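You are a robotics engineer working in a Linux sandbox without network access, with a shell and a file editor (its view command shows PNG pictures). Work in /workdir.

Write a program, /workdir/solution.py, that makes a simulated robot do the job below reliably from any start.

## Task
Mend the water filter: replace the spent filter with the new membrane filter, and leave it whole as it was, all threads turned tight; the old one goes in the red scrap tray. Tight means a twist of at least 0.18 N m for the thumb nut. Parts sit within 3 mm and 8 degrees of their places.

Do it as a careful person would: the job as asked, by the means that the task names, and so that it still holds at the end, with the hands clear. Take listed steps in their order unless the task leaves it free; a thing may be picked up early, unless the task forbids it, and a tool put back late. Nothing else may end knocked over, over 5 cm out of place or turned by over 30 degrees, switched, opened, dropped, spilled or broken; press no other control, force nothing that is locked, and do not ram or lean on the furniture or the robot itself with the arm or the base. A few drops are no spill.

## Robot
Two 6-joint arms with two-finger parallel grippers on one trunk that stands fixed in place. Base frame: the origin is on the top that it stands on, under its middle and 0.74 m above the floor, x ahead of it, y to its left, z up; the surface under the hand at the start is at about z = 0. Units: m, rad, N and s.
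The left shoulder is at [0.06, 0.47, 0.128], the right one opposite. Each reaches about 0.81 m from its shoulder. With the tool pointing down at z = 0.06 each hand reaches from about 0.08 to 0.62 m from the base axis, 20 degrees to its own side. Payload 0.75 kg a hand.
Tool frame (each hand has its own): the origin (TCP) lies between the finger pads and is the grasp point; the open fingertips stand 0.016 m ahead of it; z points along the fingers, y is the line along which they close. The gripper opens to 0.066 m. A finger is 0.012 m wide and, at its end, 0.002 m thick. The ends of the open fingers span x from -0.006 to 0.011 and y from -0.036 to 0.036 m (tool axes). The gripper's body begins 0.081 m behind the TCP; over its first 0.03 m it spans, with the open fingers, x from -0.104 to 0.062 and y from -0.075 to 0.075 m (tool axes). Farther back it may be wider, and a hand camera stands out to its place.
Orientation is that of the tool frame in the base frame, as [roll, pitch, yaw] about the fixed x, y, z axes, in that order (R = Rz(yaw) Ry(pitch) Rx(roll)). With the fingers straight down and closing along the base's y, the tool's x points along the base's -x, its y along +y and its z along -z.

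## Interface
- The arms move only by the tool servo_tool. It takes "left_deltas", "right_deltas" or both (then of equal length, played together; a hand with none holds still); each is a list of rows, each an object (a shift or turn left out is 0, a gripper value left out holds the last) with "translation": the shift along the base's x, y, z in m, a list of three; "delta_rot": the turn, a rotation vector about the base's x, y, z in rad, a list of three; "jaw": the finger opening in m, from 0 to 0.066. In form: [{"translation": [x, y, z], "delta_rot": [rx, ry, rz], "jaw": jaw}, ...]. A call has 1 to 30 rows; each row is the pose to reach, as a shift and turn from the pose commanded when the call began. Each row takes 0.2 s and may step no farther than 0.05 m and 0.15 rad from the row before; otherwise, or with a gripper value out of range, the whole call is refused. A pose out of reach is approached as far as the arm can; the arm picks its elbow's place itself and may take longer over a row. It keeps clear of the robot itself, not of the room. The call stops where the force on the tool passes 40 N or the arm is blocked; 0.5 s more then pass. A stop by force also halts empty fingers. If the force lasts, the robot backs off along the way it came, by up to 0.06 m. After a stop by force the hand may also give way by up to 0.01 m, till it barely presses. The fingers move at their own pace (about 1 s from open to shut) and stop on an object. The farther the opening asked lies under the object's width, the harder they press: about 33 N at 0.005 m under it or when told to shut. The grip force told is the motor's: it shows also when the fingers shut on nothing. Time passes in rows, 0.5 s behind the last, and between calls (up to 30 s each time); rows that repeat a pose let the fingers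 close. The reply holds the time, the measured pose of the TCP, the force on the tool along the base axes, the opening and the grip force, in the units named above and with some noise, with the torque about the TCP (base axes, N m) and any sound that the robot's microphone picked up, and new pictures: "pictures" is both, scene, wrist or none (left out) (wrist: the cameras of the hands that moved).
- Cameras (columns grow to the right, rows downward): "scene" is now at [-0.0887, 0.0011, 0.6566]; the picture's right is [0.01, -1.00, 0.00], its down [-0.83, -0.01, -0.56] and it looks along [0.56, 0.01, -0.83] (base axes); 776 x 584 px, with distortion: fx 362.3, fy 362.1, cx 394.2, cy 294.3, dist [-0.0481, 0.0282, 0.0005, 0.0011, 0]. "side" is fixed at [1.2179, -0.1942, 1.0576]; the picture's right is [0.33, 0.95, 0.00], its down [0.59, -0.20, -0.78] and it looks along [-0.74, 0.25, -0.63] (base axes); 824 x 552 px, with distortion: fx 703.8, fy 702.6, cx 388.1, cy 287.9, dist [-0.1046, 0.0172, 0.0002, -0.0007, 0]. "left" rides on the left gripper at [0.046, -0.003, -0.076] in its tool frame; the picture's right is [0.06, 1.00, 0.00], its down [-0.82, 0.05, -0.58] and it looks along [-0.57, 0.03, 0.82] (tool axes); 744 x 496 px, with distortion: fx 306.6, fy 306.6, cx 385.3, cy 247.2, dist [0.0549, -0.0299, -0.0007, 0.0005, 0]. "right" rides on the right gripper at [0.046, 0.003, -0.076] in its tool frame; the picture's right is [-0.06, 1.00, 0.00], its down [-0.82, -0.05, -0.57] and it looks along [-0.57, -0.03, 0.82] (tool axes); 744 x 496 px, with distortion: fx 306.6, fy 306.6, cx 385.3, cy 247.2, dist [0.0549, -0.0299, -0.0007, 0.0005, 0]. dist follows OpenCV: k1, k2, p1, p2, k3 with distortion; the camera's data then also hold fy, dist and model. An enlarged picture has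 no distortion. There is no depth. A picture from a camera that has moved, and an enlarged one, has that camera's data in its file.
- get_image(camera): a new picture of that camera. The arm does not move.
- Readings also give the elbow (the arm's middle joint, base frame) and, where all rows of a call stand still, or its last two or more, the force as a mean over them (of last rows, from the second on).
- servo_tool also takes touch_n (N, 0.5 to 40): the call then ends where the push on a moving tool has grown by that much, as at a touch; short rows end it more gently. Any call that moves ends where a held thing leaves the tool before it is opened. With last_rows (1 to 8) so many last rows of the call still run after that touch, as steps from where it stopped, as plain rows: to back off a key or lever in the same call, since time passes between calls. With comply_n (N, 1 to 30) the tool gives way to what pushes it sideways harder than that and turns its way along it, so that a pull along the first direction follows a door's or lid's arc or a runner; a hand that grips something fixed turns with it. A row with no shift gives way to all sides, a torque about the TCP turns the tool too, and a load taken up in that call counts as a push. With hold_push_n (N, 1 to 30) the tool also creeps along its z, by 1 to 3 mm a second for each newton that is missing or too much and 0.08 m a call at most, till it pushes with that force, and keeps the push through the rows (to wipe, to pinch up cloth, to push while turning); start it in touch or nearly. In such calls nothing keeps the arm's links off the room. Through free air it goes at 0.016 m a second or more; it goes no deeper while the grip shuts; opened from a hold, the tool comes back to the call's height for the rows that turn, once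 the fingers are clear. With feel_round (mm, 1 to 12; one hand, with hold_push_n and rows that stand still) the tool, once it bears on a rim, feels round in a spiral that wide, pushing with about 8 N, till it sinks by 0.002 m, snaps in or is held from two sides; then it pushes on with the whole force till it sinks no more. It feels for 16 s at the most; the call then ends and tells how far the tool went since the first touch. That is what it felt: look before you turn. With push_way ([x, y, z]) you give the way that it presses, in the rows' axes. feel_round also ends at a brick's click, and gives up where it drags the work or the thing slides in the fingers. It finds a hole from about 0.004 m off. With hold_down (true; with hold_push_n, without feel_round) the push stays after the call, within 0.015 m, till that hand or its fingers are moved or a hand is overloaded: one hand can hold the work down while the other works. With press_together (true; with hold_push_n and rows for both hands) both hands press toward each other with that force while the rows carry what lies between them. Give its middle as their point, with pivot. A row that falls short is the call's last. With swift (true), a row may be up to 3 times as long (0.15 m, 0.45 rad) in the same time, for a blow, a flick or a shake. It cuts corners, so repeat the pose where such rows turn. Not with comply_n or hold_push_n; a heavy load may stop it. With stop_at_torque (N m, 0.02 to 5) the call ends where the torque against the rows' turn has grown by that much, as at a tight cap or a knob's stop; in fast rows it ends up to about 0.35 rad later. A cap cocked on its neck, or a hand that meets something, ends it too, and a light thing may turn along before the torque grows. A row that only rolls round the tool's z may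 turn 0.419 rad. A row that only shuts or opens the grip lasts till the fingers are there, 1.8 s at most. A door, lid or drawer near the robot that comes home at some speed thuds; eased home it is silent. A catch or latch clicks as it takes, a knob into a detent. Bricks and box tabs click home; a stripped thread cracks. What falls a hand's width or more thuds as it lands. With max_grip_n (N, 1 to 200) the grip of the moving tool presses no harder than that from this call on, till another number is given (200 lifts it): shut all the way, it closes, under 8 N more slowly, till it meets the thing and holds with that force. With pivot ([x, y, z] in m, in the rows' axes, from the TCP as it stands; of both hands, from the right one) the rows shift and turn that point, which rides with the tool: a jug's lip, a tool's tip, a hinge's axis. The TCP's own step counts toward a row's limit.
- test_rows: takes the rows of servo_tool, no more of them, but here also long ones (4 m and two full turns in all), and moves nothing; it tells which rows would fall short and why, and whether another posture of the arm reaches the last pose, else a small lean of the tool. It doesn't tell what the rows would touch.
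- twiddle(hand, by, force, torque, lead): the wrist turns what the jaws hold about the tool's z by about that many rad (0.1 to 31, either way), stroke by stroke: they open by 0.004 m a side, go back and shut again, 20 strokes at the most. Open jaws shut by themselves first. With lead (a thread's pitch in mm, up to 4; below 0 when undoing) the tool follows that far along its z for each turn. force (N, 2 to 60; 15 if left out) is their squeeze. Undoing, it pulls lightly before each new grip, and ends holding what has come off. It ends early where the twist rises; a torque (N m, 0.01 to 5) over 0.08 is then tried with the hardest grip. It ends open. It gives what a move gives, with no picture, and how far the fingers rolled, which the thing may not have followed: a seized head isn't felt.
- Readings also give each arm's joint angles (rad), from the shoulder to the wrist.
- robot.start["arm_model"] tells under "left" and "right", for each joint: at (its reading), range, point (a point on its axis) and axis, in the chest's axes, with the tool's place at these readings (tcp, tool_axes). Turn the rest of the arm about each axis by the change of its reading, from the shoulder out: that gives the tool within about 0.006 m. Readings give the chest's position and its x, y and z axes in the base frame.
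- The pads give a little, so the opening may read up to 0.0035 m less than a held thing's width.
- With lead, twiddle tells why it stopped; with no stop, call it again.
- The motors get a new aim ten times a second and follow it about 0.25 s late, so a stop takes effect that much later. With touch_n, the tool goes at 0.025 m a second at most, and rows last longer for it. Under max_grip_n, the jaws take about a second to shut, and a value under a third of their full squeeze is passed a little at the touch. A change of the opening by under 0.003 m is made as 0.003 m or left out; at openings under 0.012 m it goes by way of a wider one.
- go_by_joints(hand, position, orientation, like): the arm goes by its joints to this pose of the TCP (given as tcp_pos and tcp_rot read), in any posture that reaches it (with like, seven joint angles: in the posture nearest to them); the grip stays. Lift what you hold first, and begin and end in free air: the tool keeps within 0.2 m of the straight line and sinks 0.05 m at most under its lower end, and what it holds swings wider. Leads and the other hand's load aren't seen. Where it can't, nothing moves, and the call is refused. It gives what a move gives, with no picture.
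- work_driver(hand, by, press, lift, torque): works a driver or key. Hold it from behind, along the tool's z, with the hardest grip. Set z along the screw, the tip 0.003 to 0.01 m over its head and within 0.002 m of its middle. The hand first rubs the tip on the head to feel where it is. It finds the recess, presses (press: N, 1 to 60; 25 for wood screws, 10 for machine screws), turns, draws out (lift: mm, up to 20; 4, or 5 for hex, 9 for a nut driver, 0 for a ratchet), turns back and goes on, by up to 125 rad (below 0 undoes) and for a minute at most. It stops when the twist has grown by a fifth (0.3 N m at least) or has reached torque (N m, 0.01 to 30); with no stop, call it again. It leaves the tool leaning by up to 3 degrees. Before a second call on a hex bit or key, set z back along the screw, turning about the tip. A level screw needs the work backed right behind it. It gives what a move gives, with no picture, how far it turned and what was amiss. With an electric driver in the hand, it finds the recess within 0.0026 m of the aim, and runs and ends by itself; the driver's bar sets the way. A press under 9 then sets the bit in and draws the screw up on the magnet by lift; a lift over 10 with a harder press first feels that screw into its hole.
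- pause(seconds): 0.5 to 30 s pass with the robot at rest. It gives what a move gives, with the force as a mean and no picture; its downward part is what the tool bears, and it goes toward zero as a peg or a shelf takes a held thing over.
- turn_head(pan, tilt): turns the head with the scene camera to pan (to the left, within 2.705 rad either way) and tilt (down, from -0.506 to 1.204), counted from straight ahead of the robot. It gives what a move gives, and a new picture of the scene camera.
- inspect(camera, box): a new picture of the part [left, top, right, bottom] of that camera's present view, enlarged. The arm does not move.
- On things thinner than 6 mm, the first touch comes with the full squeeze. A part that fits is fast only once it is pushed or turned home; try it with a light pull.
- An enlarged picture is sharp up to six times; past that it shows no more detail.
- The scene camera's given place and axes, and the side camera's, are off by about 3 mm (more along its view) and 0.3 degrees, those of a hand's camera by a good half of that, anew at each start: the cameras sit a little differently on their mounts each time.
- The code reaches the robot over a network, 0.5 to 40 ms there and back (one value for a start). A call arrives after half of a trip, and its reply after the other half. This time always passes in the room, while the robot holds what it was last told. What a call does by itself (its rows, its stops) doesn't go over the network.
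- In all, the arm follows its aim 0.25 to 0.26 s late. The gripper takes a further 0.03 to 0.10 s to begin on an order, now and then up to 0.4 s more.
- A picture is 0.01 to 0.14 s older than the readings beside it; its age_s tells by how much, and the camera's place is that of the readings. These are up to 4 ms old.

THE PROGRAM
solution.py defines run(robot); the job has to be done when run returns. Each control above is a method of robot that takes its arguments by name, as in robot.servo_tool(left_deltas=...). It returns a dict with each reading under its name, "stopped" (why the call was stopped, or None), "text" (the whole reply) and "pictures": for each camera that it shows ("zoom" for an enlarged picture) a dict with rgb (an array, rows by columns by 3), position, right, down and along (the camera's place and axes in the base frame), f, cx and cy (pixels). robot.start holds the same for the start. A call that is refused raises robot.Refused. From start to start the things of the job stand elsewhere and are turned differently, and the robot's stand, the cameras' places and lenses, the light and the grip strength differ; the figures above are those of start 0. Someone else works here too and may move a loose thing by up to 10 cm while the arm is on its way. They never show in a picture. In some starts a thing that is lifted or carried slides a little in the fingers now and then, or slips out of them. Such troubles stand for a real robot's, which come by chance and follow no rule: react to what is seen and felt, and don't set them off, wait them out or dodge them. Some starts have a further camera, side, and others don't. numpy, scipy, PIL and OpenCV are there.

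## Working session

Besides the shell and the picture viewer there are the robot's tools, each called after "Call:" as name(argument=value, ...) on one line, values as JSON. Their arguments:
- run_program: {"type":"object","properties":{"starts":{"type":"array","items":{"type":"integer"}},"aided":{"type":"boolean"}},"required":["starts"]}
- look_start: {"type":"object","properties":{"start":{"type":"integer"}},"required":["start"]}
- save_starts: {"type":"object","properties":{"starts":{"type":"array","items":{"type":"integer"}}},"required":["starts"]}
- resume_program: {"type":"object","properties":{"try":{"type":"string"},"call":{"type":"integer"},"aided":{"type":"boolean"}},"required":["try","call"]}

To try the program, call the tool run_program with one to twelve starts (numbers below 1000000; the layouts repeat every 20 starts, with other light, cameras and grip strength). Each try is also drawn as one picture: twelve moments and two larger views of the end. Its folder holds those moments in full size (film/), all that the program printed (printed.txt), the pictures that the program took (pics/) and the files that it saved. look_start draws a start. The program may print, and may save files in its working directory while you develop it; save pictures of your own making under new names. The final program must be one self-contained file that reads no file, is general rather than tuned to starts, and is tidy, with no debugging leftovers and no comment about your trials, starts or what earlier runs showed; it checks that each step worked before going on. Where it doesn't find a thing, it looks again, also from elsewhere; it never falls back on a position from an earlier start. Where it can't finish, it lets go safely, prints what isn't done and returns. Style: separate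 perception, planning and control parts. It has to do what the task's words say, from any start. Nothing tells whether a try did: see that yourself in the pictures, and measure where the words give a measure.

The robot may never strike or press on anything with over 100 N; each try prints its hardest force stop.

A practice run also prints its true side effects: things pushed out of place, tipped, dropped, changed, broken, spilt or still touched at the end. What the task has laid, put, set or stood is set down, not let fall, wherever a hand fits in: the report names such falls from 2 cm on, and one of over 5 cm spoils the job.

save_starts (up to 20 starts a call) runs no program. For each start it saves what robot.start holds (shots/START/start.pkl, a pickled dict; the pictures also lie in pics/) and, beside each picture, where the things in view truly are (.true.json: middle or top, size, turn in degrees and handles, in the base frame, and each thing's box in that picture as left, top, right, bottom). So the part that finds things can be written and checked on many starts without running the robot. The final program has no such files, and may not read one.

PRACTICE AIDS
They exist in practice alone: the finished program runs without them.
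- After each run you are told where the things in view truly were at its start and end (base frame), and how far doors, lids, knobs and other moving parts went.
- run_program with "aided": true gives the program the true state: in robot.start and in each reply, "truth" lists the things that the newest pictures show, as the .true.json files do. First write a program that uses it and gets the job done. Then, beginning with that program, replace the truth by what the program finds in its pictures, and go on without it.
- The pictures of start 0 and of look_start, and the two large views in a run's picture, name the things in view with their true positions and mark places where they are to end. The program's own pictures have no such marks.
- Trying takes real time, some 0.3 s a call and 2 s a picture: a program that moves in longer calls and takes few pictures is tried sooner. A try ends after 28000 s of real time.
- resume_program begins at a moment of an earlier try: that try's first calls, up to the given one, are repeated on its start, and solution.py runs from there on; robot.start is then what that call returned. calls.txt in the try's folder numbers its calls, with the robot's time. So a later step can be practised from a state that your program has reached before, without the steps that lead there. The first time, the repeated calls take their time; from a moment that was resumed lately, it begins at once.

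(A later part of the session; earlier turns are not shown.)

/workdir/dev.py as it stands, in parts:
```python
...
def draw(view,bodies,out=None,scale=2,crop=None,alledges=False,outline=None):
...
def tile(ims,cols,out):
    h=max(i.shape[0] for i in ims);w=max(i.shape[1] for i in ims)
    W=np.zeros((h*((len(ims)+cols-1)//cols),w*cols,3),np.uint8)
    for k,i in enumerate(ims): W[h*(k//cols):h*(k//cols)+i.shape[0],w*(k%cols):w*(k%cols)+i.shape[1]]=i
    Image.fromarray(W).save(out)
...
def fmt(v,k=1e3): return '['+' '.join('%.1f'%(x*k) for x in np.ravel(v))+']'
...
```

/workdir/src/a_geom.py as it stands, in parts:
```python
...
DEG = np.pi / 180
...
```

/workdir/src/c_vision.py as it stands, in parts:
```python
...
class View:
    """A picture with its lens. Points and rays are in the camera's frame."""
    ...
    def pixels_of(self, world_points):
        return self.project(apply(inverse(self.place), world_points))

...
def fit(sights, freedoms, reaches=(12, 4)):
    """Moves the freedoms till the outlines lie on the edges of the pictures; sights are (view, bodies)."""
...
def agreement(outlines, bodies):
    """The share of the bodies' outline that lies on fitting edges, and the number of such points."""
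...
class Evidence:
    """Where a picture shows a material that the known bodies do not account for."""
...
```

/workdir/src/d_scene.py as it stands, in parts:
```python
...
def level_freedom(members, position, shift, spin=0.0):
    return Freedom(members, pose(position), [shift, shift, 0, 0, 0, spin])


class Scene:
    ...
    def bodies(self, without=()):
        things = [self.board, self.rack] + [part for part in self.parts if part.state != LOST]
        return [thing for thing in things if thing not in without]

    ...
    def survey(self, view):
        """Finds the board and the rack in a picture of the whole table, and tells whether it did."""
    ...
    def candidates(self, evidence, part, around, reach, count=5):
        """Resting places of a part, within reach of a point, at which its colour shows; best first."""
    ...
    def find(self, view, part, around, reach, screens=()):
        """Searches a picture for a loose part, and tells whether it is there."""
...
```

```bash
cd /workdir; cat src/d_scene.py; cat src/d_arm.py; cat src/z_rec.py
```

```text
# ======================================================================================
# Perception: the scene, with where each thing is believed to be
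# ======================================================================================

FITTED, LOOSE, HELD, LOST = "fitted", "loose", "held", "lost"
STANDING = np.eye(4)


class Part(Body):
    """A thing that can move. 'seat' is its place in the rack's frame. 'rests' are the ways it
    can lie on a flat top, each with the turn after which it looks the same (0: any turn)."""

    def __init__(self, name, solids, material, rests, seat=None):
        super().__init__(name, solids)
        self.material, self.rests, self.seat = material, rests, seat
        self.state = LOST if seat is None else FITTED
        self.points = self.skin()
        low, high = self.points.min(0), self.points.max(0)
        self.middle, self.size = (low + high) / 2, float(np.median(high - low))

    @property
    def centre(self):
        return apply(self.place, self.middle)

    @property
    def tilt(self):
        return angle_between(self.place[:3, 2], EZ)

    def core(self, count=60):
        """Some points just under the surface."""
        points = np.vstack([solid.middle + 0.85 * (solid.skin() - solid.middle)
                            for solid in self.solids if solid.material == self.material])
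        return points[np.random.default_rng(0).permutation(len(points))[:count]]


def on_its_side(axis, height):
    return pose((0, 0, height), turn(axis * np.pi / 2))


def new_filter(name, colour, seat=None):
    rests = [(STANDING, 0), (on_its_side(EY, FILTER_RADIUS), 2 * np.pi)]
    return Part(name, filter_solids(colour), colour, rests, seat)


def level_freedom(members, position, shift, spin=0.0):
    return Freedom(members, pose(position), [shift, shift, 0, 0, 0, spin])


class Scene:
    def __init__(self):
        self.board = Body("board", board_solids())
        self.rack = Body("rack", rack_solids())
        self.tray = Part("scrap tray", tray_solids(), "red", [(STANDING, np.pi)])
        self.ring = Part("cork ring", ring_solids(), "cork", [(STANDING, 0)])
        self.fresh = new_filter("new filter", FRESH)
        self.bar = Part("clamp bar", bar_solids(), "steel", [(STANDING, np.pi)], pose((0, 0, BAR_Z)))
        self.nuts, self.links = {}, {}
        for side, sign in (("left", 1), ("right", -1)):
            self.nuts[side] = Part(f"{side} thumb nut", nut_solids(), "black",
                                   [(STANDING, 0), (on_its_side(EY, NUT_RADIUS), np.pi)],
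                                   pose((0, sign * STUD_Y, NUT_Z)))
            self.links[side] = Part(f"{side} pipe link", link_solids(), "white",
                                    [(STANDING, np.pi), (on_its_side(EY, 0.0125), 2 * np.pi)],
                                    pose((0, sign * PITCH, LINK_Z)))
        self.stock(FITTED_COLOURS)
        self.rack_doubt = 3 * MM
        self.label_votes = np.zeros(180)

    def stock(self, colours):
        self.filters = [new_filter("spent filter" if colour == SPENT else f"{colour} filter", colour,
                                   pose((0, y, FOOT_Z))) for colour, y in zip(colours, SLOT_YS)]
        self.spent = self.filters[colours.index(SPENT)]
        self.fresh.seat = self.spent.seat
        self.parts = [self.tray, self.ring, self.fresh, self.bar, *self.filters,
                      *self.nuts.values(), *self.links.values()]
        self.put_rack(self.rack.place)

    def put_rack(self, place):
        self.rack.place = place.copy()
        for part in self.assembly()[1:]:
            part.place = self.seat_of(part)

    def seat_of(self, part):
        return self.rack.place @ part.seat

    def assembly(self):
        return [self.rack] + [part for part in self.parts if part.state == FITTED]

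    def bodies(self, without=()):
        things = [self.board, self.rack] + [part for part in self.parts if part.state != LOST]
        return [thing for thing in things if thing not in without]

    def mat_margin(self, points):
        """How far points lie inside the mat's edge."""
        return np.min(MAT_SIZE / 2 - np.abs(apply(inverse(self.board.place), points)[..., :2]), axis=-1)

    def rack_freedom(self, doubt):
        return level_freedom(self.assembly(), self.rack.place[:3, 3], doubt, doubt / STUD_Y)

    def survey(self, view):
        """Finds the board and the rack in a picture of the whole table, and tells whether it did."""
        cells = grid(np.arange(0.0, 0.8, 0.004), np.arange(-0.7, 0.7, 0.004), [MAT_TOP]).reshape(350, 200, 3)
        pixels = view.pixels_of(cells)
        blue = (likeness(colour_features(view.colours(pixels)), MATERIAL["mat"]) > 0.1) & view.contains(pixels)
        blue = cv2.morphologyEx(blue.astype(np.uint8), cv2.MORPH_OPEN, np.ones((4, 4)))
        count, labels, sizes, _ = cv2.connectedComponentsWithStats(cv2.dilate(blue, np.ones((5, 5))))
        if count < 2:
            return False
        patch = cells[(labels == 1 + np.argmax(sizes[1:, -1])) & (blue > 0)]
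        (x, y), _, angle = cv2.minAreaRect(patch[:, :2].astype(np.float32))
        self.board.place = upright((x, y, 0), wrapped(4 * angle * DEG) / 4)
        camera = Freedom([view], view.place, [3 * MM] * 3 + [0.3 * DEG] * 3)
        fit([(view, [self.board])], [camera, level_freedom([self.board], (x, y, 0), 0.02, 0.05)], (24, 12, 6))
        self.put_rack(self.board.place)
        for doubt, reaches in ((0.03, (24, 12, 6)), (0.005, (6, 3))):
            freedoms = [camera, level_freedom([self.board], (x, y, 0), 0.005, 0.02), self.rack_freedom(doubt)]
            outlines = fit([(view, self.bodies())], freedoms, reaches)
            self.stock(self.colours_in_rack(view))
        return agreement(outlines, [self.board])[0] > 0.35 and agreement(outlines, self.assembly())[0] > 0.5

    def colours_in_rack(self, view):
        angle, z = grid(np.arange(24) * np.pi / 12, [0.024, 0.030, 0.106, 0.112]).T
        ring = np.c_[FILTER_RADIUS * np.cos(angle), FILTER_RADIUS * np.sin(angle), z]
        suits = []
        for part in self.filters:
            features, shown = shown_colours(view, self.bodies(), apply(part.place, ring))
            suits.append([likeness(features[shown], MATERIAL[colour]).sum() for colour in FITTED_COLOURS])
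        return [FITTED_COLOURS[index] for index in linear_sum_assignment(suits, maximize=True)[1]]

    def candidates(self, evidence, part, around, reach, count=5):
        """Resting places of a part, within reach of a point, at which its colour shows; best first."""
        step = max(part.size / 5, reach / 45)
        span = np.arange(-reach, reach + step, step)
        spots = grid(around[0] + span, around[1] + span, [0.0])
        spots[:, 2] = MAT_TOP * (self.mat_margin(spots) > 0)
        found = []
        for rest, period in part.rests:
            for yaw in np.arange(0, max(period, 0.1), 15 * DEG):
                place = upright((0, 0, 0), yaw) @ rest
                place = shifted(place, -apply(place, part.middle) * (1, 1, 0))
                score = evidence.score(spots[:, None] + apply(place, part.core()), part.size)
                for _ in range(3):
                    best = np.argmax(score)
                    found.append((score[best], shifted(place, spots[best]), spots[best], id(rest)))
                    score[norm(spots - spots[best]) < part.size] = -1
        chosen = []
        for trial in sorted(found, key=lambda trial: -trial[0]):
            if trial[0] > 0.04 and all(norm(trial[2] - c[2]) > part.size or trial[3] != c[3] for c in chosen):
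                chosen.append(trial)
        return [trial[1] for trial in chosen[:count]]

    def find(self, view, part, around, reach, screens=()):
        """Searches a picture for a loose part, and tells whether it is there."""
        others = self.bodies([part]) + list(screens)
        best, before = (0.0, None), part.place
        for place in self.candidates(Evidence(view, others, part.material), part, around, reach):
            part.place = place
            freedom = level_freedom([part], part.centre, 0.01, 0.15)
            share, count = agreement(fit([(view, others + [part])], [freedom], (10, 5, 3)), [part])
            if share > 0.45 and count >= 10 and share * count ** 0.3 > best[0]:
                best = (share * count ** 0.3, part.place)
        part.place, part.state = (before, part.state) if best[1] is None else (best[1], LOOSE)
        return best[1] is not None

    def read_label(self, view, screens=()):
        """Adds what a picture shows of the new filter's label, and turns the filter's frame so that
        the label faces its -x. Tells how uncertain that turn still is."""
        angles = np.arange(180) * 2 * DEG
        z, angle = grid(np.linspace(*LABEL_HEIGHTS, 9)[1:-1], angles).T
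        out = np.c_[np.cos(angle), np.sin(angle), 0 * z]
        points = apply(self.fresh.place, out * FILTER_RADIUS + np.outer(z, EZ))
        features, shown = shown_colours(view, self.bodies() + list(screens), points)
        eye = apply(inverse(self.fresh.place), view.place[:3, 3]) * (1, 1, 0)
        facing = np.clip(np.sum(unit(eye - out * FILTER_RADIUS) * out, axis=1) - 0.3, 0, 0.5)
        yellow = np.clip((features[:, 0] - features[:, 1] - 0.25) / 0.3, 0, 1)
        self.label_votes += np.mean(((1 - 2 * yellow) * facing * shown).reshape(180, -1), axis=1)
        label = np.where(np.abs(wrapped(angles - np.pi)) < LABEL_HALF_ANGLE, 1.0, -1.0)
        scores = np.array([np.roll(label, shift) @ self.label_votes for shift in range(180)])
        best = int(np.argmax(scores))
        self.fresh.place = self.fresh.place @ upright((0, 0, 0), angles[best])
        self.label_votes = np.roll(self.label_votes, -best)
        return float(np.abs(wrapped(angles[scores > scores[best] - 0.6] - angles[best])).max())



# ======================================================================================
# Control: the soft arms. Their readings are corrected by what the hand cameras show
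# ======================================================================================

JOINTS = [0, 1, 3, 4, 5, 6]
STIFFNESS = np.array([45.0, 125.0, 225.0, 10.0, 37.0, 10.0])
FRICTION_LAG = np.array([2.0, 16.0, 8.0, 2.0, 3.0, 4.0]) * 1e-3
WIDE_OPEN = 0.066


class Trouble(Exception):
    """A step that did not work."""


class Chain:
    """The joints of one arm, with what is wrong in them: joint zeros, link lengths and a local rest."""

    SPREAD = np.r_[[3 * DEG] * 6, [5 * MM] * 3, [1.5 * MM] * 9, [0.7 * MM] * 3, [0.15 * DEG] * 3]
    LOCAL = slice(18, 24)

    def __init__(self, model, chest):
        self.zero = np.array(model["at"])[JOINTS]
        self.limits = np.array(model["range"])[JOINTS]
        self.points = apply(chest, np.array(model["point"])[JOINTS])
        self.axes = unit(np.array(model["axis"])[JOINTS]) @ chest[:3, :3].T
        self.tool = chest @ pose(model["tcp"], Rotation.from_matrix(np.array(model["tool_axes"]).T).as_matrix())
        self.errors = np.zeros(len(self.SPREAD))
        self.cover = np.diag(self.SPREAD ** 2)

    def forward(self, joints, true=True):
        """The tool's pose, and how it changes with each error (the first six: with each joint)."""
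        errors = self.errors if true else np.zeros_like(self.errors)
        rotation, shift = np.eye(3), errors[6:9].copy()
        points, axes, links = [], [], [rotation]
        for number, angle in enumerate(joints + errors[:6] - self.zero):
            points.append(rotation @ self.points[number] + shift)
            axes.append(rotation @ self.axes[number])
            rotation = rotation @ turn(self.axes[number] * angle)
            shift = points[-1] - rotation @ self.points[number]
            if number in (1, 2, 5):
                shift = shift + rotation @ errors[6 + 3 * len(links):9 + 3 * len(links)]
                links.append(rotation)
        tool = pose(shift, rotation) @ self.tool
        axes = np.array(axes)
        slopes = np.hstack([np.vstack([np.cross(axes, tool[:3, 3] - points).T, axes.T]),
                            np.vstack([np.hstack(links), np.zeros((3, 12))]), np.eye(6)])
        return nudged(tool, errors[self.LOCAL]), slopes

    def solve(self, goal, joints, true=True):
        """The joint angles near the given ones that put the tool at the goal, or None."""
        for _ in range(40):
            tool, slopes = self.forward(joints, true)
            miss, slopes = difference(goal, tool), slopes[:, :6]
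            if norm(miss) < 2e-6:
                return joints
            step = np.linalg.solve(slopes.T @ slopes + 1e-6 * np.eye(6), slopes.T @ miss)
            joints = joints + step * min(1.0, 0.35 / np.abs(step).max())
        return None

    def within_limits(self, joints, margin=0.03):
        return bool(np.all((joints > self.limits[:, 0] + margin) & (joints < self.limits[:, 1] - margin)))

    def travel(self, joints_moved):
        """The local rest is forgotten as the arm leaves the place where it was seen."""
        keep = np.ones(len(self.errors))
        keep[self.LOCAL] = np.exp(-0.03 - 1.5 * norm(joints_moved[:5]) - 0.4 * abs(joints_moved[5]))
        self.errors = self.errors * keep
        self.cover = self.cover * np.outer(keep, keep) + np.diag((1 - keep ** 2) * self.SPREAD ** 2)

    def doubt(self, joints):
        """How far the tool may be from where it is believed: metres and radians."""
        slopes = self.forward(joints)[1]
        variance = np.diag(slopes @ self.cover @ slopes.T)
        return np.sqrt(variance[:3].max()), np.sqrt(variance[3:].max())

    def learn(self, joints, seen, cover):
        """Takes in that the tool was seen at this pose (an iterated Kalman step)."""
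        before = self.errors
        for _ in range(3):
            tool, slopes = self.forward(joints)
            gain = self.cover @ slopes.T @ np.linalg.inv(slopes @ self.cover @ slopes.T + cover)
            self.errors = before + gain @ (difference(seen, tool) + slopes @ (self.errors - before))
        self.cover = self.cover - gain @ slopes @ self.cover
        self.cover = (self.cover + self.cover.T) / 2


class Arm:
    """Moves one hand. All poses are true ones; the friction's lag and wanted forces are fed forward."""

    def __init__(self, robot, side):
        self.robot, self.side = robot, side
        self.sign = 1 if side == "left" else -1
        chest = pose(robot.start["chest position"], np.array(robot.start["chest axes"]).T)
        self.chain = Chain(robot.start["arm_model"][side], chest)
        self.joints = np.array(robot.start[f"{side}_joint angles"])[JOINTS]
        self.lag = np.zeros(6)
        self.read(robot.start)
        self.told_mount = inverse(self.chain.forward(self.joints, true=False)[0]) @ View(robot.start["pictures"][side]).told

    def read(self, reply):
        value = lambda name: np.array(reply[f"{self.side}_{name}"], float)
        told = pose(value("tcp_pos"), Rotation.from_euler("xyz", value("tcp_rot")).as_matrix())
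        self.take(told, value("joint angles")[JOINTS], 0.05)
        self.force, self.torque = value("force"), value("torque")
        self.width, self.squeeze = float(value("grip_width")), float(value("gripper_force"))
        return reply

    def take(self, told, joints, trust):
        """Sets the joint angles from a told pose; the angles given count as much as 'trust' says."""
        tool, slopes = self.chain.forward(joints, true=False)
        weights = np.r_[1, 1, 1, 0.15, 0.15, 0.15]
        slopes = slopes[:, :6] * weights[:, None]
        miss = difference(told, tool) * weights
        joints = joints + np.linalg.solve(slopes.T @ slopes + trust ** 2 * np.eye(6), slopes.T @ miss)
        self.lag = self.lag - (joints - self.joints)
        self.chain.travel(joints - self.joints)
        self.joints = joints

    def picture(self):
        view = View(self.robot.get_image(camera=self.side)["pictures"][self.side])
        self.take(view.told @ inverse(self.told_mount), self.joints, 0.005)
        return view

    @property
    def pose(self):
        return self.chain.forward(self.joints)[0]

    def posture(self, goal):
        """Joint angles for a goal, with the wrist rolled the short way unless its range forbids it."""
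        joints = self.joints
        start = self.pose
        for share in (0.25, 0.5, 0.75, 1.0):
            step = difference(goal, start) * share
            joints = self.chain.solve(nudged(start, step), joints) if joints is not None else None
        if joints is None:
            return None
        joints = np.r_[joints[:5], (joints[5] + np.pi) % (2 * np.pi) - np.pi]
        return joints if self.chain.within_limits(joints) else None

    def plan(self, goal, speed):
        """Joint angles, one set for each row, that take the tool along a straight line to the goal."""
        last = self.posture(goal)
        if last is None:
            raise Trouble(f"the {self.side} hand cannot reach {goal[:3, 3].round(3)}")
        start = self.pose
        swing = max(abs(last[5] - self.joints[5]), norm(difference(goal, start)[3:]))
        count = int(np.ceil(max(norm(goal[:3, 3] - start[:3, 3]) / (0.2 * speed), swing / 0.11, 1)))
        path = []
        for share in np.arange(1, count) / count:
            guess = self.joints + share * (last - self.joints)
            between = pose(start[:3, 3] + share * (goal[:3, 3] - start[:3, 3]), self.chain.forward(guess)[0][:3, :3])
            found = self.chain.solve(between, guess)
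            path.append(guess if found is None else found)
        return path + [last]

    def play(self, aims, jaw=None, **options):
        """Sends joint aims, told from the joints as they stand, to the motors as rows."""
        base = self.chain.forward(self.joints + self.lag, true=False)[0]
        steps, last = [], base
        for aim in aims:
            tool = self.chain.forward(aim, true=False)[0]
            step = difference(tool, last)
            count = int(np.ceil(max(norm(step[:3]) / 0.045, norm(step[3:]) / 0.14, 1e-9)))
            steps += [nudged(last, step * (k + 1) / count) for k in range(count)]
            last = tool
        self.lag = aims[-1] - self.joints
        for first in range(0, len(steps), 20):
            rows = [difference(tool, base) for tool in steps[first:first + 20]]
            rows = [{"translation": row[:3].tolist(), "delta_rot": row[3:].tolist()} for row in rows]
            if jaw is not None:
                rows[0]["jaw"] = float(jaw)
            reply = self.read(self.robot.servo_tool(**{f"{self.side}_deltas": rows}, **options))
            base = steps[first + len(rows) - 1]
            if reply["stopped"]:
                self.lag = np.zeros(6)
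                break
        return reply

    def follow(self, path, jaw=None, **options):
        """Runs through joint angles, each aim led by the lag of the joints that move."""
        lag = self.lag = np.clip(self.lag, -FRICTION_LAG, FRICTION_LAG)
        aims, reached = [], self.joints
        for joints in path:
            moving = np.abs(joints - reached) > 0.2 * FRICTION_LAG + 2e-4
            reached = np.where(moving, joints, reached)
            lag = np.where(moving, np.sign(joints - (aims[-1] - lag if aims else self.joints)) * FRICTION_LAG, lag)
            aims.append(reached + lag)
        return self.play(aims, jaw, **options)

    def move(self, goal, speed=0.15, jaw=None, **options):
        return self.follow(self.plan(goal, speed), jaw, **options)

    def settle(self, goal, point=(0, 0, 0), tolerance=0.4 * MM, tries=5):
        """Small corrections, mostly by the smooth joints, till a point of the tool is where the goal has it."""
        goal = goal @ pose(point)
        scale = np.r_[tolerance, tolerance, 3 * tolerance, [20 * tolerance] * 2, 10 * tolerance]
        for _ in range(tries):
            tool, slopes = self.chain.forward(self.joints)
            slopes = slopes[:, :6].copy()
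            slopes[:3] += np.cross(slopes[3:].T, tool[:3, :3] @ point).T
            miss = difference(goal, tool @ pose(point)) / scale
            if norm(miss[:2]) < 1 and np.abs(miss[2:]).max() < 1.3:
                return True
            choices = []
            for used in ([0, 3, 4, 5], [0, 2, 3, 4, 5], [0, 1, 3, 4, 5], [0, 1, 2, 3, 4, 5]):
                columns = slopes[:, used] / scale[:, None]
                step = np.zeros(6)
                step[used] = np.linalg.solve(columns.T @ columns + np.eye(len(used)) / 0.03 ** 2, columns.T @ miss)
                choices.append((norm(miss - columns @ step[used]) ** 2 + 1.2 * len(used), step))
            step = min(choices, key=lambda choice: choice[0])[1]
            self.lag = np.clip(self.lag, -FRICTION_LAG, FRICTION_LAG)
            lead = np.where(np.abs(step) > 4e-4, np.sign(step) * FRICTION_LAG * 0.8, 0)
            self.play([self.joints + step + lead])
        return False

    def grip(self, width, **options):
        row = {"jaw": float(np.clip(width, 0, WIDE_OPEN))}
        return self.read(self.robot.servo_tool(**{f"{self.side}_deltas": [row]}, **options))

    def strain(self, force):
        """The lag of the joints at which the tool presses on something with this force."""
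        slopes = self.chain.forward(self.joints)[1][:3, :6]
        return slopes.T @ np.asarray(force, float) / STIFFNESS


def pointing_down(heading, lean=0.0):
    """A tool rotation. At heading 0 the camera looks ahead; lean tips the fingers the way that it looks."""
    return turn(EZ * heading) @ turn(-EY * lean) @ np.diag([-1.0, 1.0, -1.0])


import pickle, time, os
class Rec:
    def __init__(s, robot):
        s._r=robot; s.start=robot.start; s.Refused=robot.Refused; s.log=[]; s.n=0; s.tag=''; s.t0=time.time()
        s._keep('start',{},robot.start)
    def _keep(s,name,kw,r):
        q={k:v for k,v in r.items() if k!='pictures'}
        q['pictures']={c:{k:(v if k!='rgb' else cv2.imencode('.png',v)[1]) for k,v in p.items()} for c,p in (r.get('pictures') or {}).items()}
        with open('log.pkl','ab') as f: pickle.dump((s.n,s.tag,name,kw,q),f)
        s.last=r; s.clock=r.get('clock',getattr(s,'clock',0))
    def __getattr__(s,name):
        def call(**kw):
            r=getattr(s._r,name)(**kw); s.n+=1
            s._keep(name,kw,r)
            extra=[l for l in r['text'].split('\n') if not l.startswith(('left_','right_','clock','chest','head pan','left joints','right joints'))]
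            if name not in('inspect','get_image') and (any(extra) or r['stopped']): print('   #%d %s:'%(s.n,name),r['stopped'],extra)
            return r
        return call
def fmt(v,k=1e3): return '['+' '.join('%.1f'%(x*k) for x in np.ravel(v))+']'
def fpose(e): return fmt(e[:3])+fmt(e[3:],1/DEG)
```

View /workdir/start0/pics/000_scene.png

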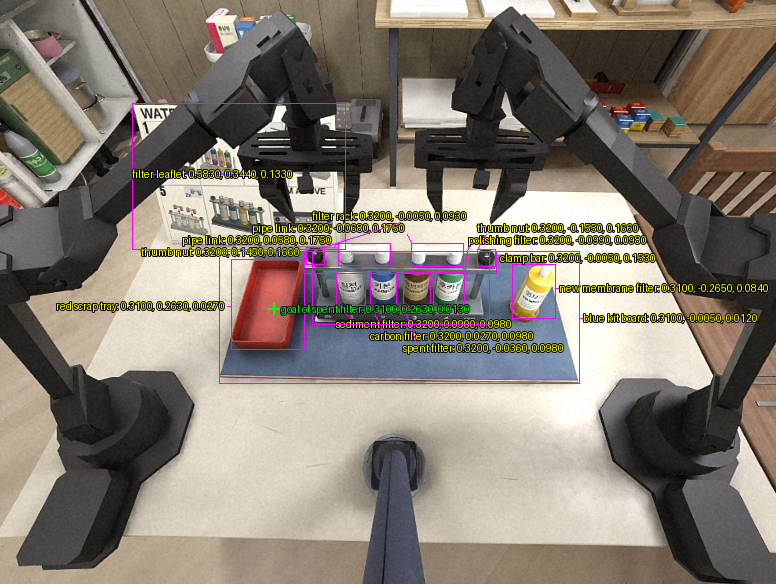

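View /workdir/start0/pics/000_side.png

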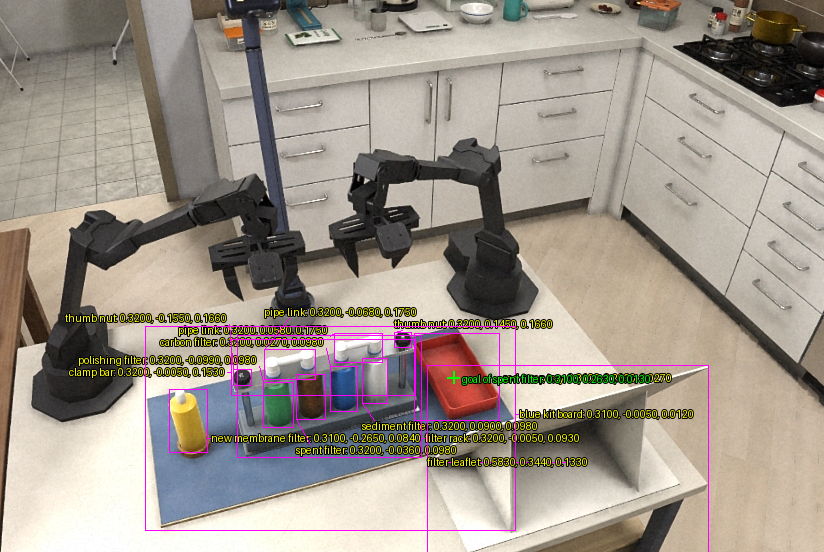

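```bash
cd /workdir; cat dev.py; cat mock.py; cat t11.py; cat src/x_exp2.py; ls runs; cat shots/0/pics/*scene.true.json 2>/dev/null | head -c 4000; ls shots/0 shots/0/pics
```

```text
import pickle, json, glob, time, sys
import numpy as np, cv2
from PIL import Image
np.set_printoptions(precision=2,suppress=True,linewidth=200)
for f in ('a_geom','b_kit','c_vision','d_scene'): exec(open(f'/workdir/src/{f}.py').read())
def loadpic(base):
    base=base.replace('.png','')
    p=json.load(open(base+'.json')); p['rgb']=np.array(Image.open(base+'.png').convert('RGB')); return p
def assembled_old(rack=(0.32,-0.005,0)):
    K=pose(rack)
    B=[Body('kit',kit_solids(),K.copy()),Body('ring',ring_solids(),K.copy())]
    for i,m in enumerate(['white','blue','brown','green']):
        B.append(Body('f%d'%i,filter_solids(m),K@pose((0,(1.5-i)*d('pitch'),d('fil_z')))))
    B.append(Body('new',filter_solids('yellow'),K@pose((d('board_at'),d('ring_y'),d('board_z')))))
    B.append(Body('bar',bar_solids(),K@pose((0,0,d('bar_z')))))
    for s in(-1,1):
        B.append(Body('nut%d'%s,nut_solids(),K@pose((0,s*d('stud_y'),d('nut_z')))))
        B.append(Body('link%d'%s,link_solids(),K@pose((0,s*d('pitch'),d('link_z')))))
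    B.append(Body('tray',tray_solids(),K@pose((d('board_at'),d('tray_at'),d('board_z')))))
    return B
def draw(view,bodies,out=None,scale=2,crop=None,alledges=False,outline=None):
    im=view.rgb.astype(np.uint8)
    x0,y0,x1,y1=crop or (0,0,*view.size)
    im=cv2.resize(im[y0:y1,x0:x1],None,fx=scale,fy=scale,interpolation=cv2.INTER_CUBIC)
    def dot(p,c,r=1):
        q=((np.array(p)-(x0,y0)+0.5)*scale-0.5)
        if np.all(np.abs(q)<1e4): cv2.circle(im,tuple(int(round(v*16)) for v in q),int(r*16),c,-1,cv2.LINE_AA,4)
    if alledges:
        for b in bodies:
            eye=apply(inverse(b.place),view.place[:3,3])
            for s in b.solids:
                P=apply(inverse(view.place)@b.place,s.edges(eye)[0][::alledges])
                P=P[P[:,2]>0.4*norm(P)]
                if not len(P): continue
                dep,_,_=cast(view,bodies,unit(P))
                for p in view.project(P[dep>norm(P)-0.0006]): dot(p,(255,0,255),0.6)
    else:
        o=outline
        if o is None: o=Outline(view,bodies); o.search(4)
        miss,w=o.match(0.8); off=o.offsets()
        for p,n,m,ww,f in zip(o.pixels,o.normal,miss,w,off):
            dot(p+n*f,(0,255,0) if abs(m)<0.5 and ww>0.1 else (255,255,0) if abs(m)<1.2 and ww>0.1 else (255,0,255),0.9)
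    if out: Image.fromarray(im).save(out)
    return im
def tile(ims,cols,out):
    h=max(i.shape[0] for i in ims);w=max(i.shape[1] for i in ims)
    W=np.zeros((h*((len(ims)+cols-1)//cols),w*cols,3),np.uint8)
    for k,i in enumerate(ims): W[h*(k//cols):h*(k//cols)+i.shape[0],w*(k%cols):w*(k%cols)+i.shape[1]]=i
    Image.fromarray(W).save(out)
exec(open('/workdir/src/d_arm.py').read())
def loadlog(run):
    out=[]
    with open(glob.glob(f'/workdir/runs/{run}*/log.pkl')[0],'rb') as f:
        while True:
            try: out.append(pickle.load(f))
            except EOFError: return out
def pic(r,cam=None):
    p=dict(r['pictures'][cam] if cam else list(r['pictures'].values())[0]); p['rgb']=cv2.imdecode(p['rgb'],1); return p
def tool(r,h): return pose(r[h+'_tcp_pos'],Rotation.from_euler('xyz',r[h+'_tcp_rot']).as_matrix())
def fmt(v,k=1e3): return '['+' '.join('%.1f'%(x*k) for x in np.ravel(v))+']'
def fpose(e): return fmt(e[:3])+fmt(e[3:],1/DEG)
"""A kinematic stand-in robot: catches crashes before a real run. Pictures are flat grey."""
import pickle, sys, os, runpy, json, numpy as np
from scipy.spatial.transform import Rotation as Rot
from kin0 import *
class Mock:
    class Refused(Exception): pass
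    def __init__(s,start):
        s.start=pickle.load(open(f'/workdir/shots/{start}/start.pkl','rb'))
        s.truth=s.start['truth']=json.load(open(f'/workdir/shots/{start}/pics/000_scene.true.json'))['things']
        s.K={h:Kin(s.start['arm_model'][h],np.array(s.start['chest position'])) for h in('left','right')}
        s.q={h:s.K[h].q0.copy() for h in s.K}; s.w={h:.066 for h in s.K}; s.t=0
        s.M={}
        for h in s.K:
            p=s.start['pictures'][h]; s.M[h]=np.linalg.inv(s.K[h].fk(s.q[h]))@TT(p['position'],np.array([p['right'],p['down'],p['along']]).T)
    def reply(s):
        r=dict(stopped=None,text='',clock=s.t,pictures={},truth=s.truth)
        for h in s.K:
            T=s.K[h].fk(s.q[h]); q=np.zeros(7); q[IDX]=s.q[h]
            r.update({h+'_tcp_pos':list(T[:3,3]),h+'_tcp_rot':list(Rot.from_matrix(T[:3,:3]).as_euler('xyz')),h+'_force':[0,0,0],h+'_torque':[0,0,0],h+'_grip_width':s.w[h],h+'_gripper_force':0.,h+'_joint angles':list(q)})
        return r
    def servo_tool(s,**kw):
        for h in s.K:
            rows=kw.get(h+'_deltas')
            if not rows: continue
            assert len(rows)<=30
            T0=s.K[h].fk(s.q[h]); P=T0
            for row in rows:
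                T=TT(T0[:3,3]+row.get('translation',[0,0,0]),Rot.from_rotvec(row.get('delta_rot',[0,0,0])).as_matrix()@T0[:3,:3])
                v=Rot.from_matrix(P[:3,:3].T@T[:3,:3]).as_rotvec(); assert np.linalg.norm(T[:3,3]-P[:3,3])<=.05 and np.linalg.norm(v)<=(.419 if np.linalg.norm(v[:2])<.003 else .15),v
                s.q[h]=s.K[h].ik(T,s.q[h]); P=T; s.w[h]=row.get('jaw',s.w[h]); s.t+=.2
        s.t+=.5
        return s.reply()
    def pic(s,camera):
        p=dict(s.start['pictures'][camera]); p['rgb']=p['rgb']*0+128
        if camera in s.K:
            T=s.K[camera].fk(s.q[camera])@s.M[camera]; p.update(position=T[:3,3],right=T[:3,0],down=T[:3,1],along=T[:3,2])
        return p
    def get_image(s,camera): return dict(stopped=None,text='',pictures={camera:s.pic(camera)},truth=s.truth)
    def inspect(s,camera,box): return dict(stopped=None,text='',pictures={'zoom':s.pic(camera)},truth=s.truth)
    def go_by_joints(s,hand,position,orientation,like=None):
        s.q[hand]=s.K[hand].ik(TT(position,Rot.from_euler('xyz',orientation).as_matrix()),s.q[hand]); return s.reply()
    def test_rows(s,**kw): return s.reply()
    def turn_head(s,**kw): return dict(s.reply(),pictures={'scene':s.pic('scene')})
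    def twiddle(s,**kw): return s.reply()
    def pause(s,**kw): return s.reply()
if __name__=='__main__':
    os.makedirs('/tmp/mock_start'+sys.argv[1],exist_ok=True); os.chdir('/tmp/mock_start'+sys.argv[1])
    if os.path.exists('log.pkl'): os.remove('log.pkl')
    runpy.run_path('/workdir/solution.py')['run'](Mock(int(sys.argv[1])))
from dev import *
import sys
ims=[]
for s in range(int(sys.argv[1]),int(sys.argv[2])):
    st=pickle.load(open(f'shots/{s}/start.pkl','rb')); T={t['name']:t for t in json.load(open(f'shots/{s}/pics/000_scene.true.json'))['things']}
    v=View(st['pictures']['scene']); S=Scene(); t=time.time(); ok=S.survey(v); t1=time.time()
    f=[S.find(v,p,S.board.place[:3,3],0.42) for p in(S.tray,S.fresh,S.ring)]
    u=S.read_label(v)
    c=lambda n:np.array(T[n]['centre'][:2]) if n in T else np.nan*np.ones(2)
    e0=S.rack.place[:2,3]-c('filter rack')
    print(s,ok,f,'rack',fmt(e0),'%.2f'%(yaw_of(S.rack.place)/DEG),'board',fmt(S.board.place[:2,3]-c('blue kit board')-e0),'tray',fmt(S.tray.centre[:2]-c('red scrap tray')-e0),'new',fmt(S.fresh.centre[:2]-c('new membrane filter')-e0),'tilt %.0f'%(S.fresh.tilt/DEG),'ring',fmt(S.ring.centre[:2]-S.rack.place[:2,3]),'label %.0f +-%.0f'%(wrapped(yaw_of(S.fresh.place)-(T['new membrane filter']['yaw']+90)*DEG)/DEG,u/DEG),[p.material[:2] for p in S.filters],'%.1f %.1f'%(t1-t,time.time()-t1),flush=True)
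exec(open('/workdir/src/x_exp1.py').read().split('def run(')[0])
class Exact(Arm):
    def jump(self,told):
        r=self.read(self.robot.go_by_joints(hand=self.side,position=told[:3,3].tolist(),orientation=Rotation.from_matrix(told[:3,:3]).as_euler('xyz').tolist()))
        self.aim=told.copy(); self.qa=self.chain.solve(told,self.joints,False); return r
    def rows(self,aims,jaw=None):
        rows=[]
        for q in aims:
            T=self.chain.forward(q,False)[0]; e=difference(T,self.aim)
            rows.append({'translation':e[:3].tolist(),'delta_rot':e[3:].tolist()})
        if jaw is not None: rows[0]['jaw']=jaw
        self.aim=T; self.qa=q.copy(); return rows
def both(robot,L,R,ql,qr):
    r=robot.servo_tool(left_deltas=L.rows(ql),right_deltas=R.rows(qr)); L.read(r); R.read(r)
def sysid(robot):
    L,R=Exact(robot,'left'),Exact(robot,'right')
    print(robot.test_rows(right_deltas=[{'translation':[0,0,0.01]}])['text'])
    print(L.jump(pose((0.32,0.17,0.27),pointing_down(0)))['text'][-300:]); R.jump(pose((0.32,-0.17,0.27),pointing_down(90*DEG)))
    out=[]
    def rec(tag): out.append((tag,robot.clock,L.qa.copy(),L.joints.copy(),R.qa.copy(),R.joints.copy(),np.r_[L.force,L.torque],np.r_[R.force,R.torque])); pickle.dump(out,open('sysid.pkl','wb'))
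    rec('start'); l0,r0=L.qa.copy(),R.qa.copy()
    sc=np.array([1,2.5,1.5,1,1.5,1.5])*1e-3
    for k in list(range(2,17,2))+list(range(14,-9,-2))+list(range(-6,1,2)):
        both(robot,L,R,[l0+k*sc],[r0+k*sc]); rec('ramp')
    rng=np.random.default_rng(int(os.getcwd().split('start')[1]))
    for k in range(25):
        s=rng.uniform(-12,12,6)*sc
        both(robot,L,R,[l0+s],[r0+s]); rec('step')
        both(robot,L,R,[l0+s],[r0+s]); rec('hold')
    F=np.array([2,17,8.4,2,5,4])*1e-3
    for k in range(16):
        s=rng.uniform(-5,5,6)*sc
        amp=[[2.0,-1.7,1.4,-1.1,0.8,-0.5,0],[2,2,-1.5,-1.5,1.1,1.1,-.8,-.8,0]][k%2]
        both(robot,L,R,[l0+s+a*F for a in amp],[r0+s+a*F for a in amp]); rec('dither%d'%(k%2))
    for k in range(1,15):
        s=np.r_[0,0,0,0,0,0.4]
        sl=-np.sign(L.qa[5]) if k==1 else sl
        both(robot,L,R,[L.qa+s*(1 if l0[5]<0 else -1)*(1 if k<8 else -1)],[R.qa+s*(1 if r0[5]<0 else -1)*(1 if k<8 else -1)]); rec('roll')
def nut(robot):
    c=[t for t in robot.start['truth'] if t['name']=='filter rack'][0]['centre']
    K=np.array([c[0],c[1],0]); B=assembled(K)
    L,a=Arm(robot,'left'),Exact(robot,'right')
    L.move(pose(K+(-0.05,0.25,0.28),pointing_down(0)))
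    look(a,B,True)
    a.jump(pose(K+(0,-0.15,0.25),pointing_down(0))); look(a,B,True)
    def go(G,lead=True):
        path=a.plan(G,0.1); q=a.joints
        off=np.clip(a.qa-a.joints,-1,1); sag=off-np.clip(off,-FRICTION_LAG,FRICTION_LAG)
        aims=[p+sag+np.sign(path[-1]-q)*FRICTION_LAG*(np.abs(path[-1]-q)>0.003)*lead for p in path]
        a.read(robot.servo_tool(right_deltas=a.rows(aims+aims[-1:])))
    def roll(to,extra=0,jaw=None):
        n=int(np.ceil(abs(to-a.qa[5])/0.41)); aims=[a.qa+np.r_[0,0,0,0,0,(to-a.qa[5])*(k+1)/n] for k in range(n)]
        return a.read(robot.servo_tool(right_deltas=a.rows(aims,jaw)))
    def fix(G,n=3):
        for k in range(n):
            dq=a.chain.solve(G,a.joints)-a.joints
            a.read(robot.servo_tool(right_deltas=a.rows([a.qa+dq]*2)))
        show(a,'fix',G)
    # which way undoes
    for to in (-2.9,-1,1,2.9):
        roll(to); look(a,B)
    G=pose(K+(0,-0.15,0.215),pointing_down(0)); 
    def upright(z):
        x=a.pose[:3,0]; return pose(K+(0,-0.15,z),pointing_down(np.arctan2(-x[1],-x[0])))
    a.read(robot.servo_tool(right_deltas=a.rows([a.qa],0.036)))
    go(upright(0.2)); fix(upright(0.2)); look(a,B); go(upright(0.179)); fix(upright(0.179),4); look(a,B)
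    B=[b for b in B if b.name!='nut-1']
    for k in range(16):
        a.grip(0); z0=a.pose[2,3]; w=a.width
        a.qa=a.qa+0; r=roll(-2.9); z1=a.pose[2,3]
        base=a.qa.copy()
        up=a.chain.solve(shifted(a.pose,EZ*0.012),a.joints)-a.joints
        a.read(robot.servo_tool(right_deltas=a.rows([base+up]*2))); z2=a.pose[2,3]
        print('stroke',k,'#%d t=%.0f'%(robot.n,robot.clock),'w',w,a.width,fmt([z0,z1,z2]),fmt(a.pose[:2,3]-K[:2]),'F',a.force,a.torque)
        if k%2 or z2-z1>0.004: look(a,B,learn=False); truth(robot,'thumb nut')
        if z2-z1>0.005: break
        a.read(robot.servo_tool(right_deltas=a.rows([base+up*0.1]*2)))
        a.grip(0.036); roll(2.9)
        fix(upright(0.179+0.00115*(k+1)),1)
    go(upright(a.pose[2,3]+0.02)); look(a,B,learn=False); truth(robot,'thumb nut')
    robot.inspect(camera='right',box=[300,100,470,260])
def run(robot):
    robot=Rec(robot)
    s=int(os.getcwd().split('start')[1]) if 'start' in os.getcwd() else 0
    (sysid if s in(2,3) else nut)(robot)
    print('real',time.time()-robot.t0)
002_start0
003_start0
004_start0
004_start1
004_start4
005_start0
005_start1
005_start4
006_start0
006_start1
006_start2
006_start3
{"time_s": 0.0, "things": [{"name": "sediment filter", "centre": [0.32, 0.09, 0.098], "size": [0.048, 0.048, 0.149], "yaw": -90.0, "tilt": 0, "foot_top_z": [0.023, 0.172], "box": [336, 271, 365, 305]}, {"name": "carbon filter", "centre": [0.32, 0.027, 0.098], "size": [0.048, 0.048, 0.149], "yaw": -90.0, "tilt": 0, "foot_top_z": [0.023, 0.172], "box": [370, 271, 396, 306]}, {"name": "new membrane filter", "centre": [0.31, -0.265, 0.084], "size": [0.048, 0.048, 0.149], "yaw": -90.0, "tilt": 0, "foot_top_z": [0.009, 0.158], "box": [512, 264, 555, 318]}, {"name": "polishing filter", "centre": [0.32, -0.099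, 0.098], "size": [0.048, 0.048, 0.149], "yaw": -90.0, "tilt": 0, "foot_top_z": [0.023, 0.172], "box": [433, 272, 464, 307]}, {"name": "clamp bar", "centre": [0.32, -0.005, 0.153], "size": [0.336, 0.038, 0.009], "yaw": -90.0, "tilt": 0, "foot_top_z": [0.148, 0.157], "box": [304, 251, 496, 273]}, {"name": "thumb nut", "centre": [0.32, 0.145, 0.166], "size": [0.03, 0.03, 0.017], "yaw": -90.0, "tilt": 0, "foot_top_z": [0.157, 0.174], "box": [306, 247, 324, 264]}, {"name": "pipe link", "centre": [0.32, 0.058, 0.175], "size": [0.088, 0.025, 0.034], "yaw": -90.0, "tilt": 0, "foot_top_z": [0.158, 0.192], "box": [338, 243, 390, 265]}, {"name": "thumb nut", "centre": [0.32, -0.155, 0.166], "size": [0.03, 0.03, 0.017], "yaw": -90.0, "tilt": 0, "foot_top_z": [0.157, 0.174], "box": [477, 249, 495, 266]}, {"name": "pipe link", "centre": [0.32, -0.068, 0.175], "size": [0.088, 0.025, 0.034], "yaw": -90.0, "tilt": 0, "foot_top_z": [0.158, 0.192], "box": [411, 243, 463, 266]}, {"name": "spent filter", "centre": [0.32, -0.036, 0.098], "size": [0.048, 0.048, 0.149], "yaw": -90.0, "tilt": 0, "foot_top_z": [0.023, 0.172], "box": [403, 272, 430, 306]}, {"name": "filter scrap", "top": [0.31, 0.263, 0.013], "size": [0.099, 0.194], "yaw": -90.0}, {"name": "filter rack", "centre": [0.32, -0.005, 0.093], "size": [0.344, 0.092, 0.167], "yaw": -90.0, "tilt": 0, "foot_top_z": [0.009, 0.176], "box": [312, 251, 489, 324]}, {"name": "blue kit board", "centre": [0.31, -0.005, 0.012], "size": [0.68, 0.31, 0.023], "yaw": -90.0, "tilt": 0, "foot_top_z": [0.0, 0.023], "box": [219, 251, 579, 383]}, {"name": "red scrap tray", "centre": [0.31, 0.263, 0.027], "size": [0.105, 0.2, 0.035], "yaw": -90.0, "tilt": 0, "foot_top_z": [0.009, 0.044], "box": [231, 259, 304, 349]}, {"name": "filter leaflet", "centre": [0.583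, 0.344, 0.133], "size": [0.42, 0.193, 0.265], "yaw": -91.0, "tilt": 0, "foot_top_z": [0.0, 0.265], "box": [132, 103, 345, 249]}]}shots/0:
pics
start.pkl

shots/0/pics:
000_left.json
000_left.png
000_left.true.json
000_right.json
000_right.png
000_right.true.json
000_scene.json
000_scene.png
000_scene.true.json
000_side.json
000_side.png
000_side.true.json
```

```bash
cd /workdir; export OMP_NUM_THREADS=1; cat > t12.py <<'E'
from dev import *
ims=[]
for s,name in ((2,'fresh'),(3,'fresh'),(4,'fresh'),(6,'fresh'),(17,'tray'),(1,'ring')):
    st=pickle.load(open(f'shots/{s}/start.pkl','rb'))
    v=View(st['pictures']['scene']); S=Scene(); S.survey(v)
    part=getattr(S,name)
    if name=='ring': S.find(v,S.fresh,S.board.place[:3,3],0.42)
    others=S.bodies([part])
    res=[]
    for place in S.candidates(Evidence(v,others,part.material),part,S.board.place[:3,3],0.42):
        part.place=place
        sh,c=agreement(fit([(v,others+[part])],[level_freedom([part],part.centre,0.01,0.15)],(10,5,3)),[part])
        print(s,name,fmt(part.centre),'%.0f'%(part.tilt/DEG),'%.2f'%sh,c); res.append((sh,part.place))
    if res: part.place=max(res,key=lambda r:r[0])[1]
    c=v.pixels_of(part.centre if res else S.rack.place[:3,3]+(0,-.26,0.05)).astype(int)
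    ims.append(draw(v,others+[part],scale=3,crop=(c[0]-65,c[1]-65,c[0]+65,c[1]+65)))
tile(ims,3,'v/a.png')
E
python3 t12.py
python3 - <<'E'
import pickle,numpy as np
st=pickle.load(open('/workdir/shots/0/start.pkl','rb'))
print(st['arm_model']['left']['range'])
E
```

```text
2 fresh [318.9 -270.2 33.0] 90 0.17 7
2 fresh [364.6 -297.3 33.0] 90 0.26 10
2 fresh [290.4 -250.5 83.5] 0 0.19 9
2 fresh [337.8 -278.8 83.5] 0 0.24 10
2 fresh [725.5 -424.1 24.0] 90 0.39 16
3 fresh [359.7 -293.5 33.0] 90 0.31 13
3 fresh [320.5 -271.0 83.5] 0 0.33 14
3 fresh [313.8 -271.2 33.0] 90 0.00 0
3 fresh [275.2 -244.1 83.5] 0 0.18 8
3 fresh [726.0 -405.5 24.0] 90 0.18 6
4 fresh [352.6 -351.7 33.0] 90 0.38 16
4 fresh [300.1 -309.8 83.5] 0 0.29 14
4 fresh [343.2 -344.1 83.5] 0 0.22 10
4 fresh [737.4 -132.5 24.0] 90 0.17 6
4 fresh [557.7 345.9 24.0] 90 0.32 12
6 fresh [365.1 -293.0 33.0] 90 0.25 12
6 fresh [319.0 -267.7 33.0] 90 0.19 10
6 fresh [312.1 -261.6 83.5] 0 0.45 24
6 fresh [356.5 -287.1 83.5] 0 0.17 8
6 fresh [722.6 -18.1 74.5] 0 0.45 22
17 tray [306.5 264.7 26.5] 0 0.42 21
17 tray [404.1 233.1 26.5] 0 0.04 2
1 ring [260.5 -264.0 15.8] 0 0.80 8
1 ring [558.6 357.1 6.9] 0 0.17 3
[[-3.05433, 3.05433], [-1.81514, 1.22173], [0.0, 0.0], [0.03491, 3.10669], [-3.05433, 3.05433], [-1.8326, 2.19911], [-3.05433, 3.05433]]
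```

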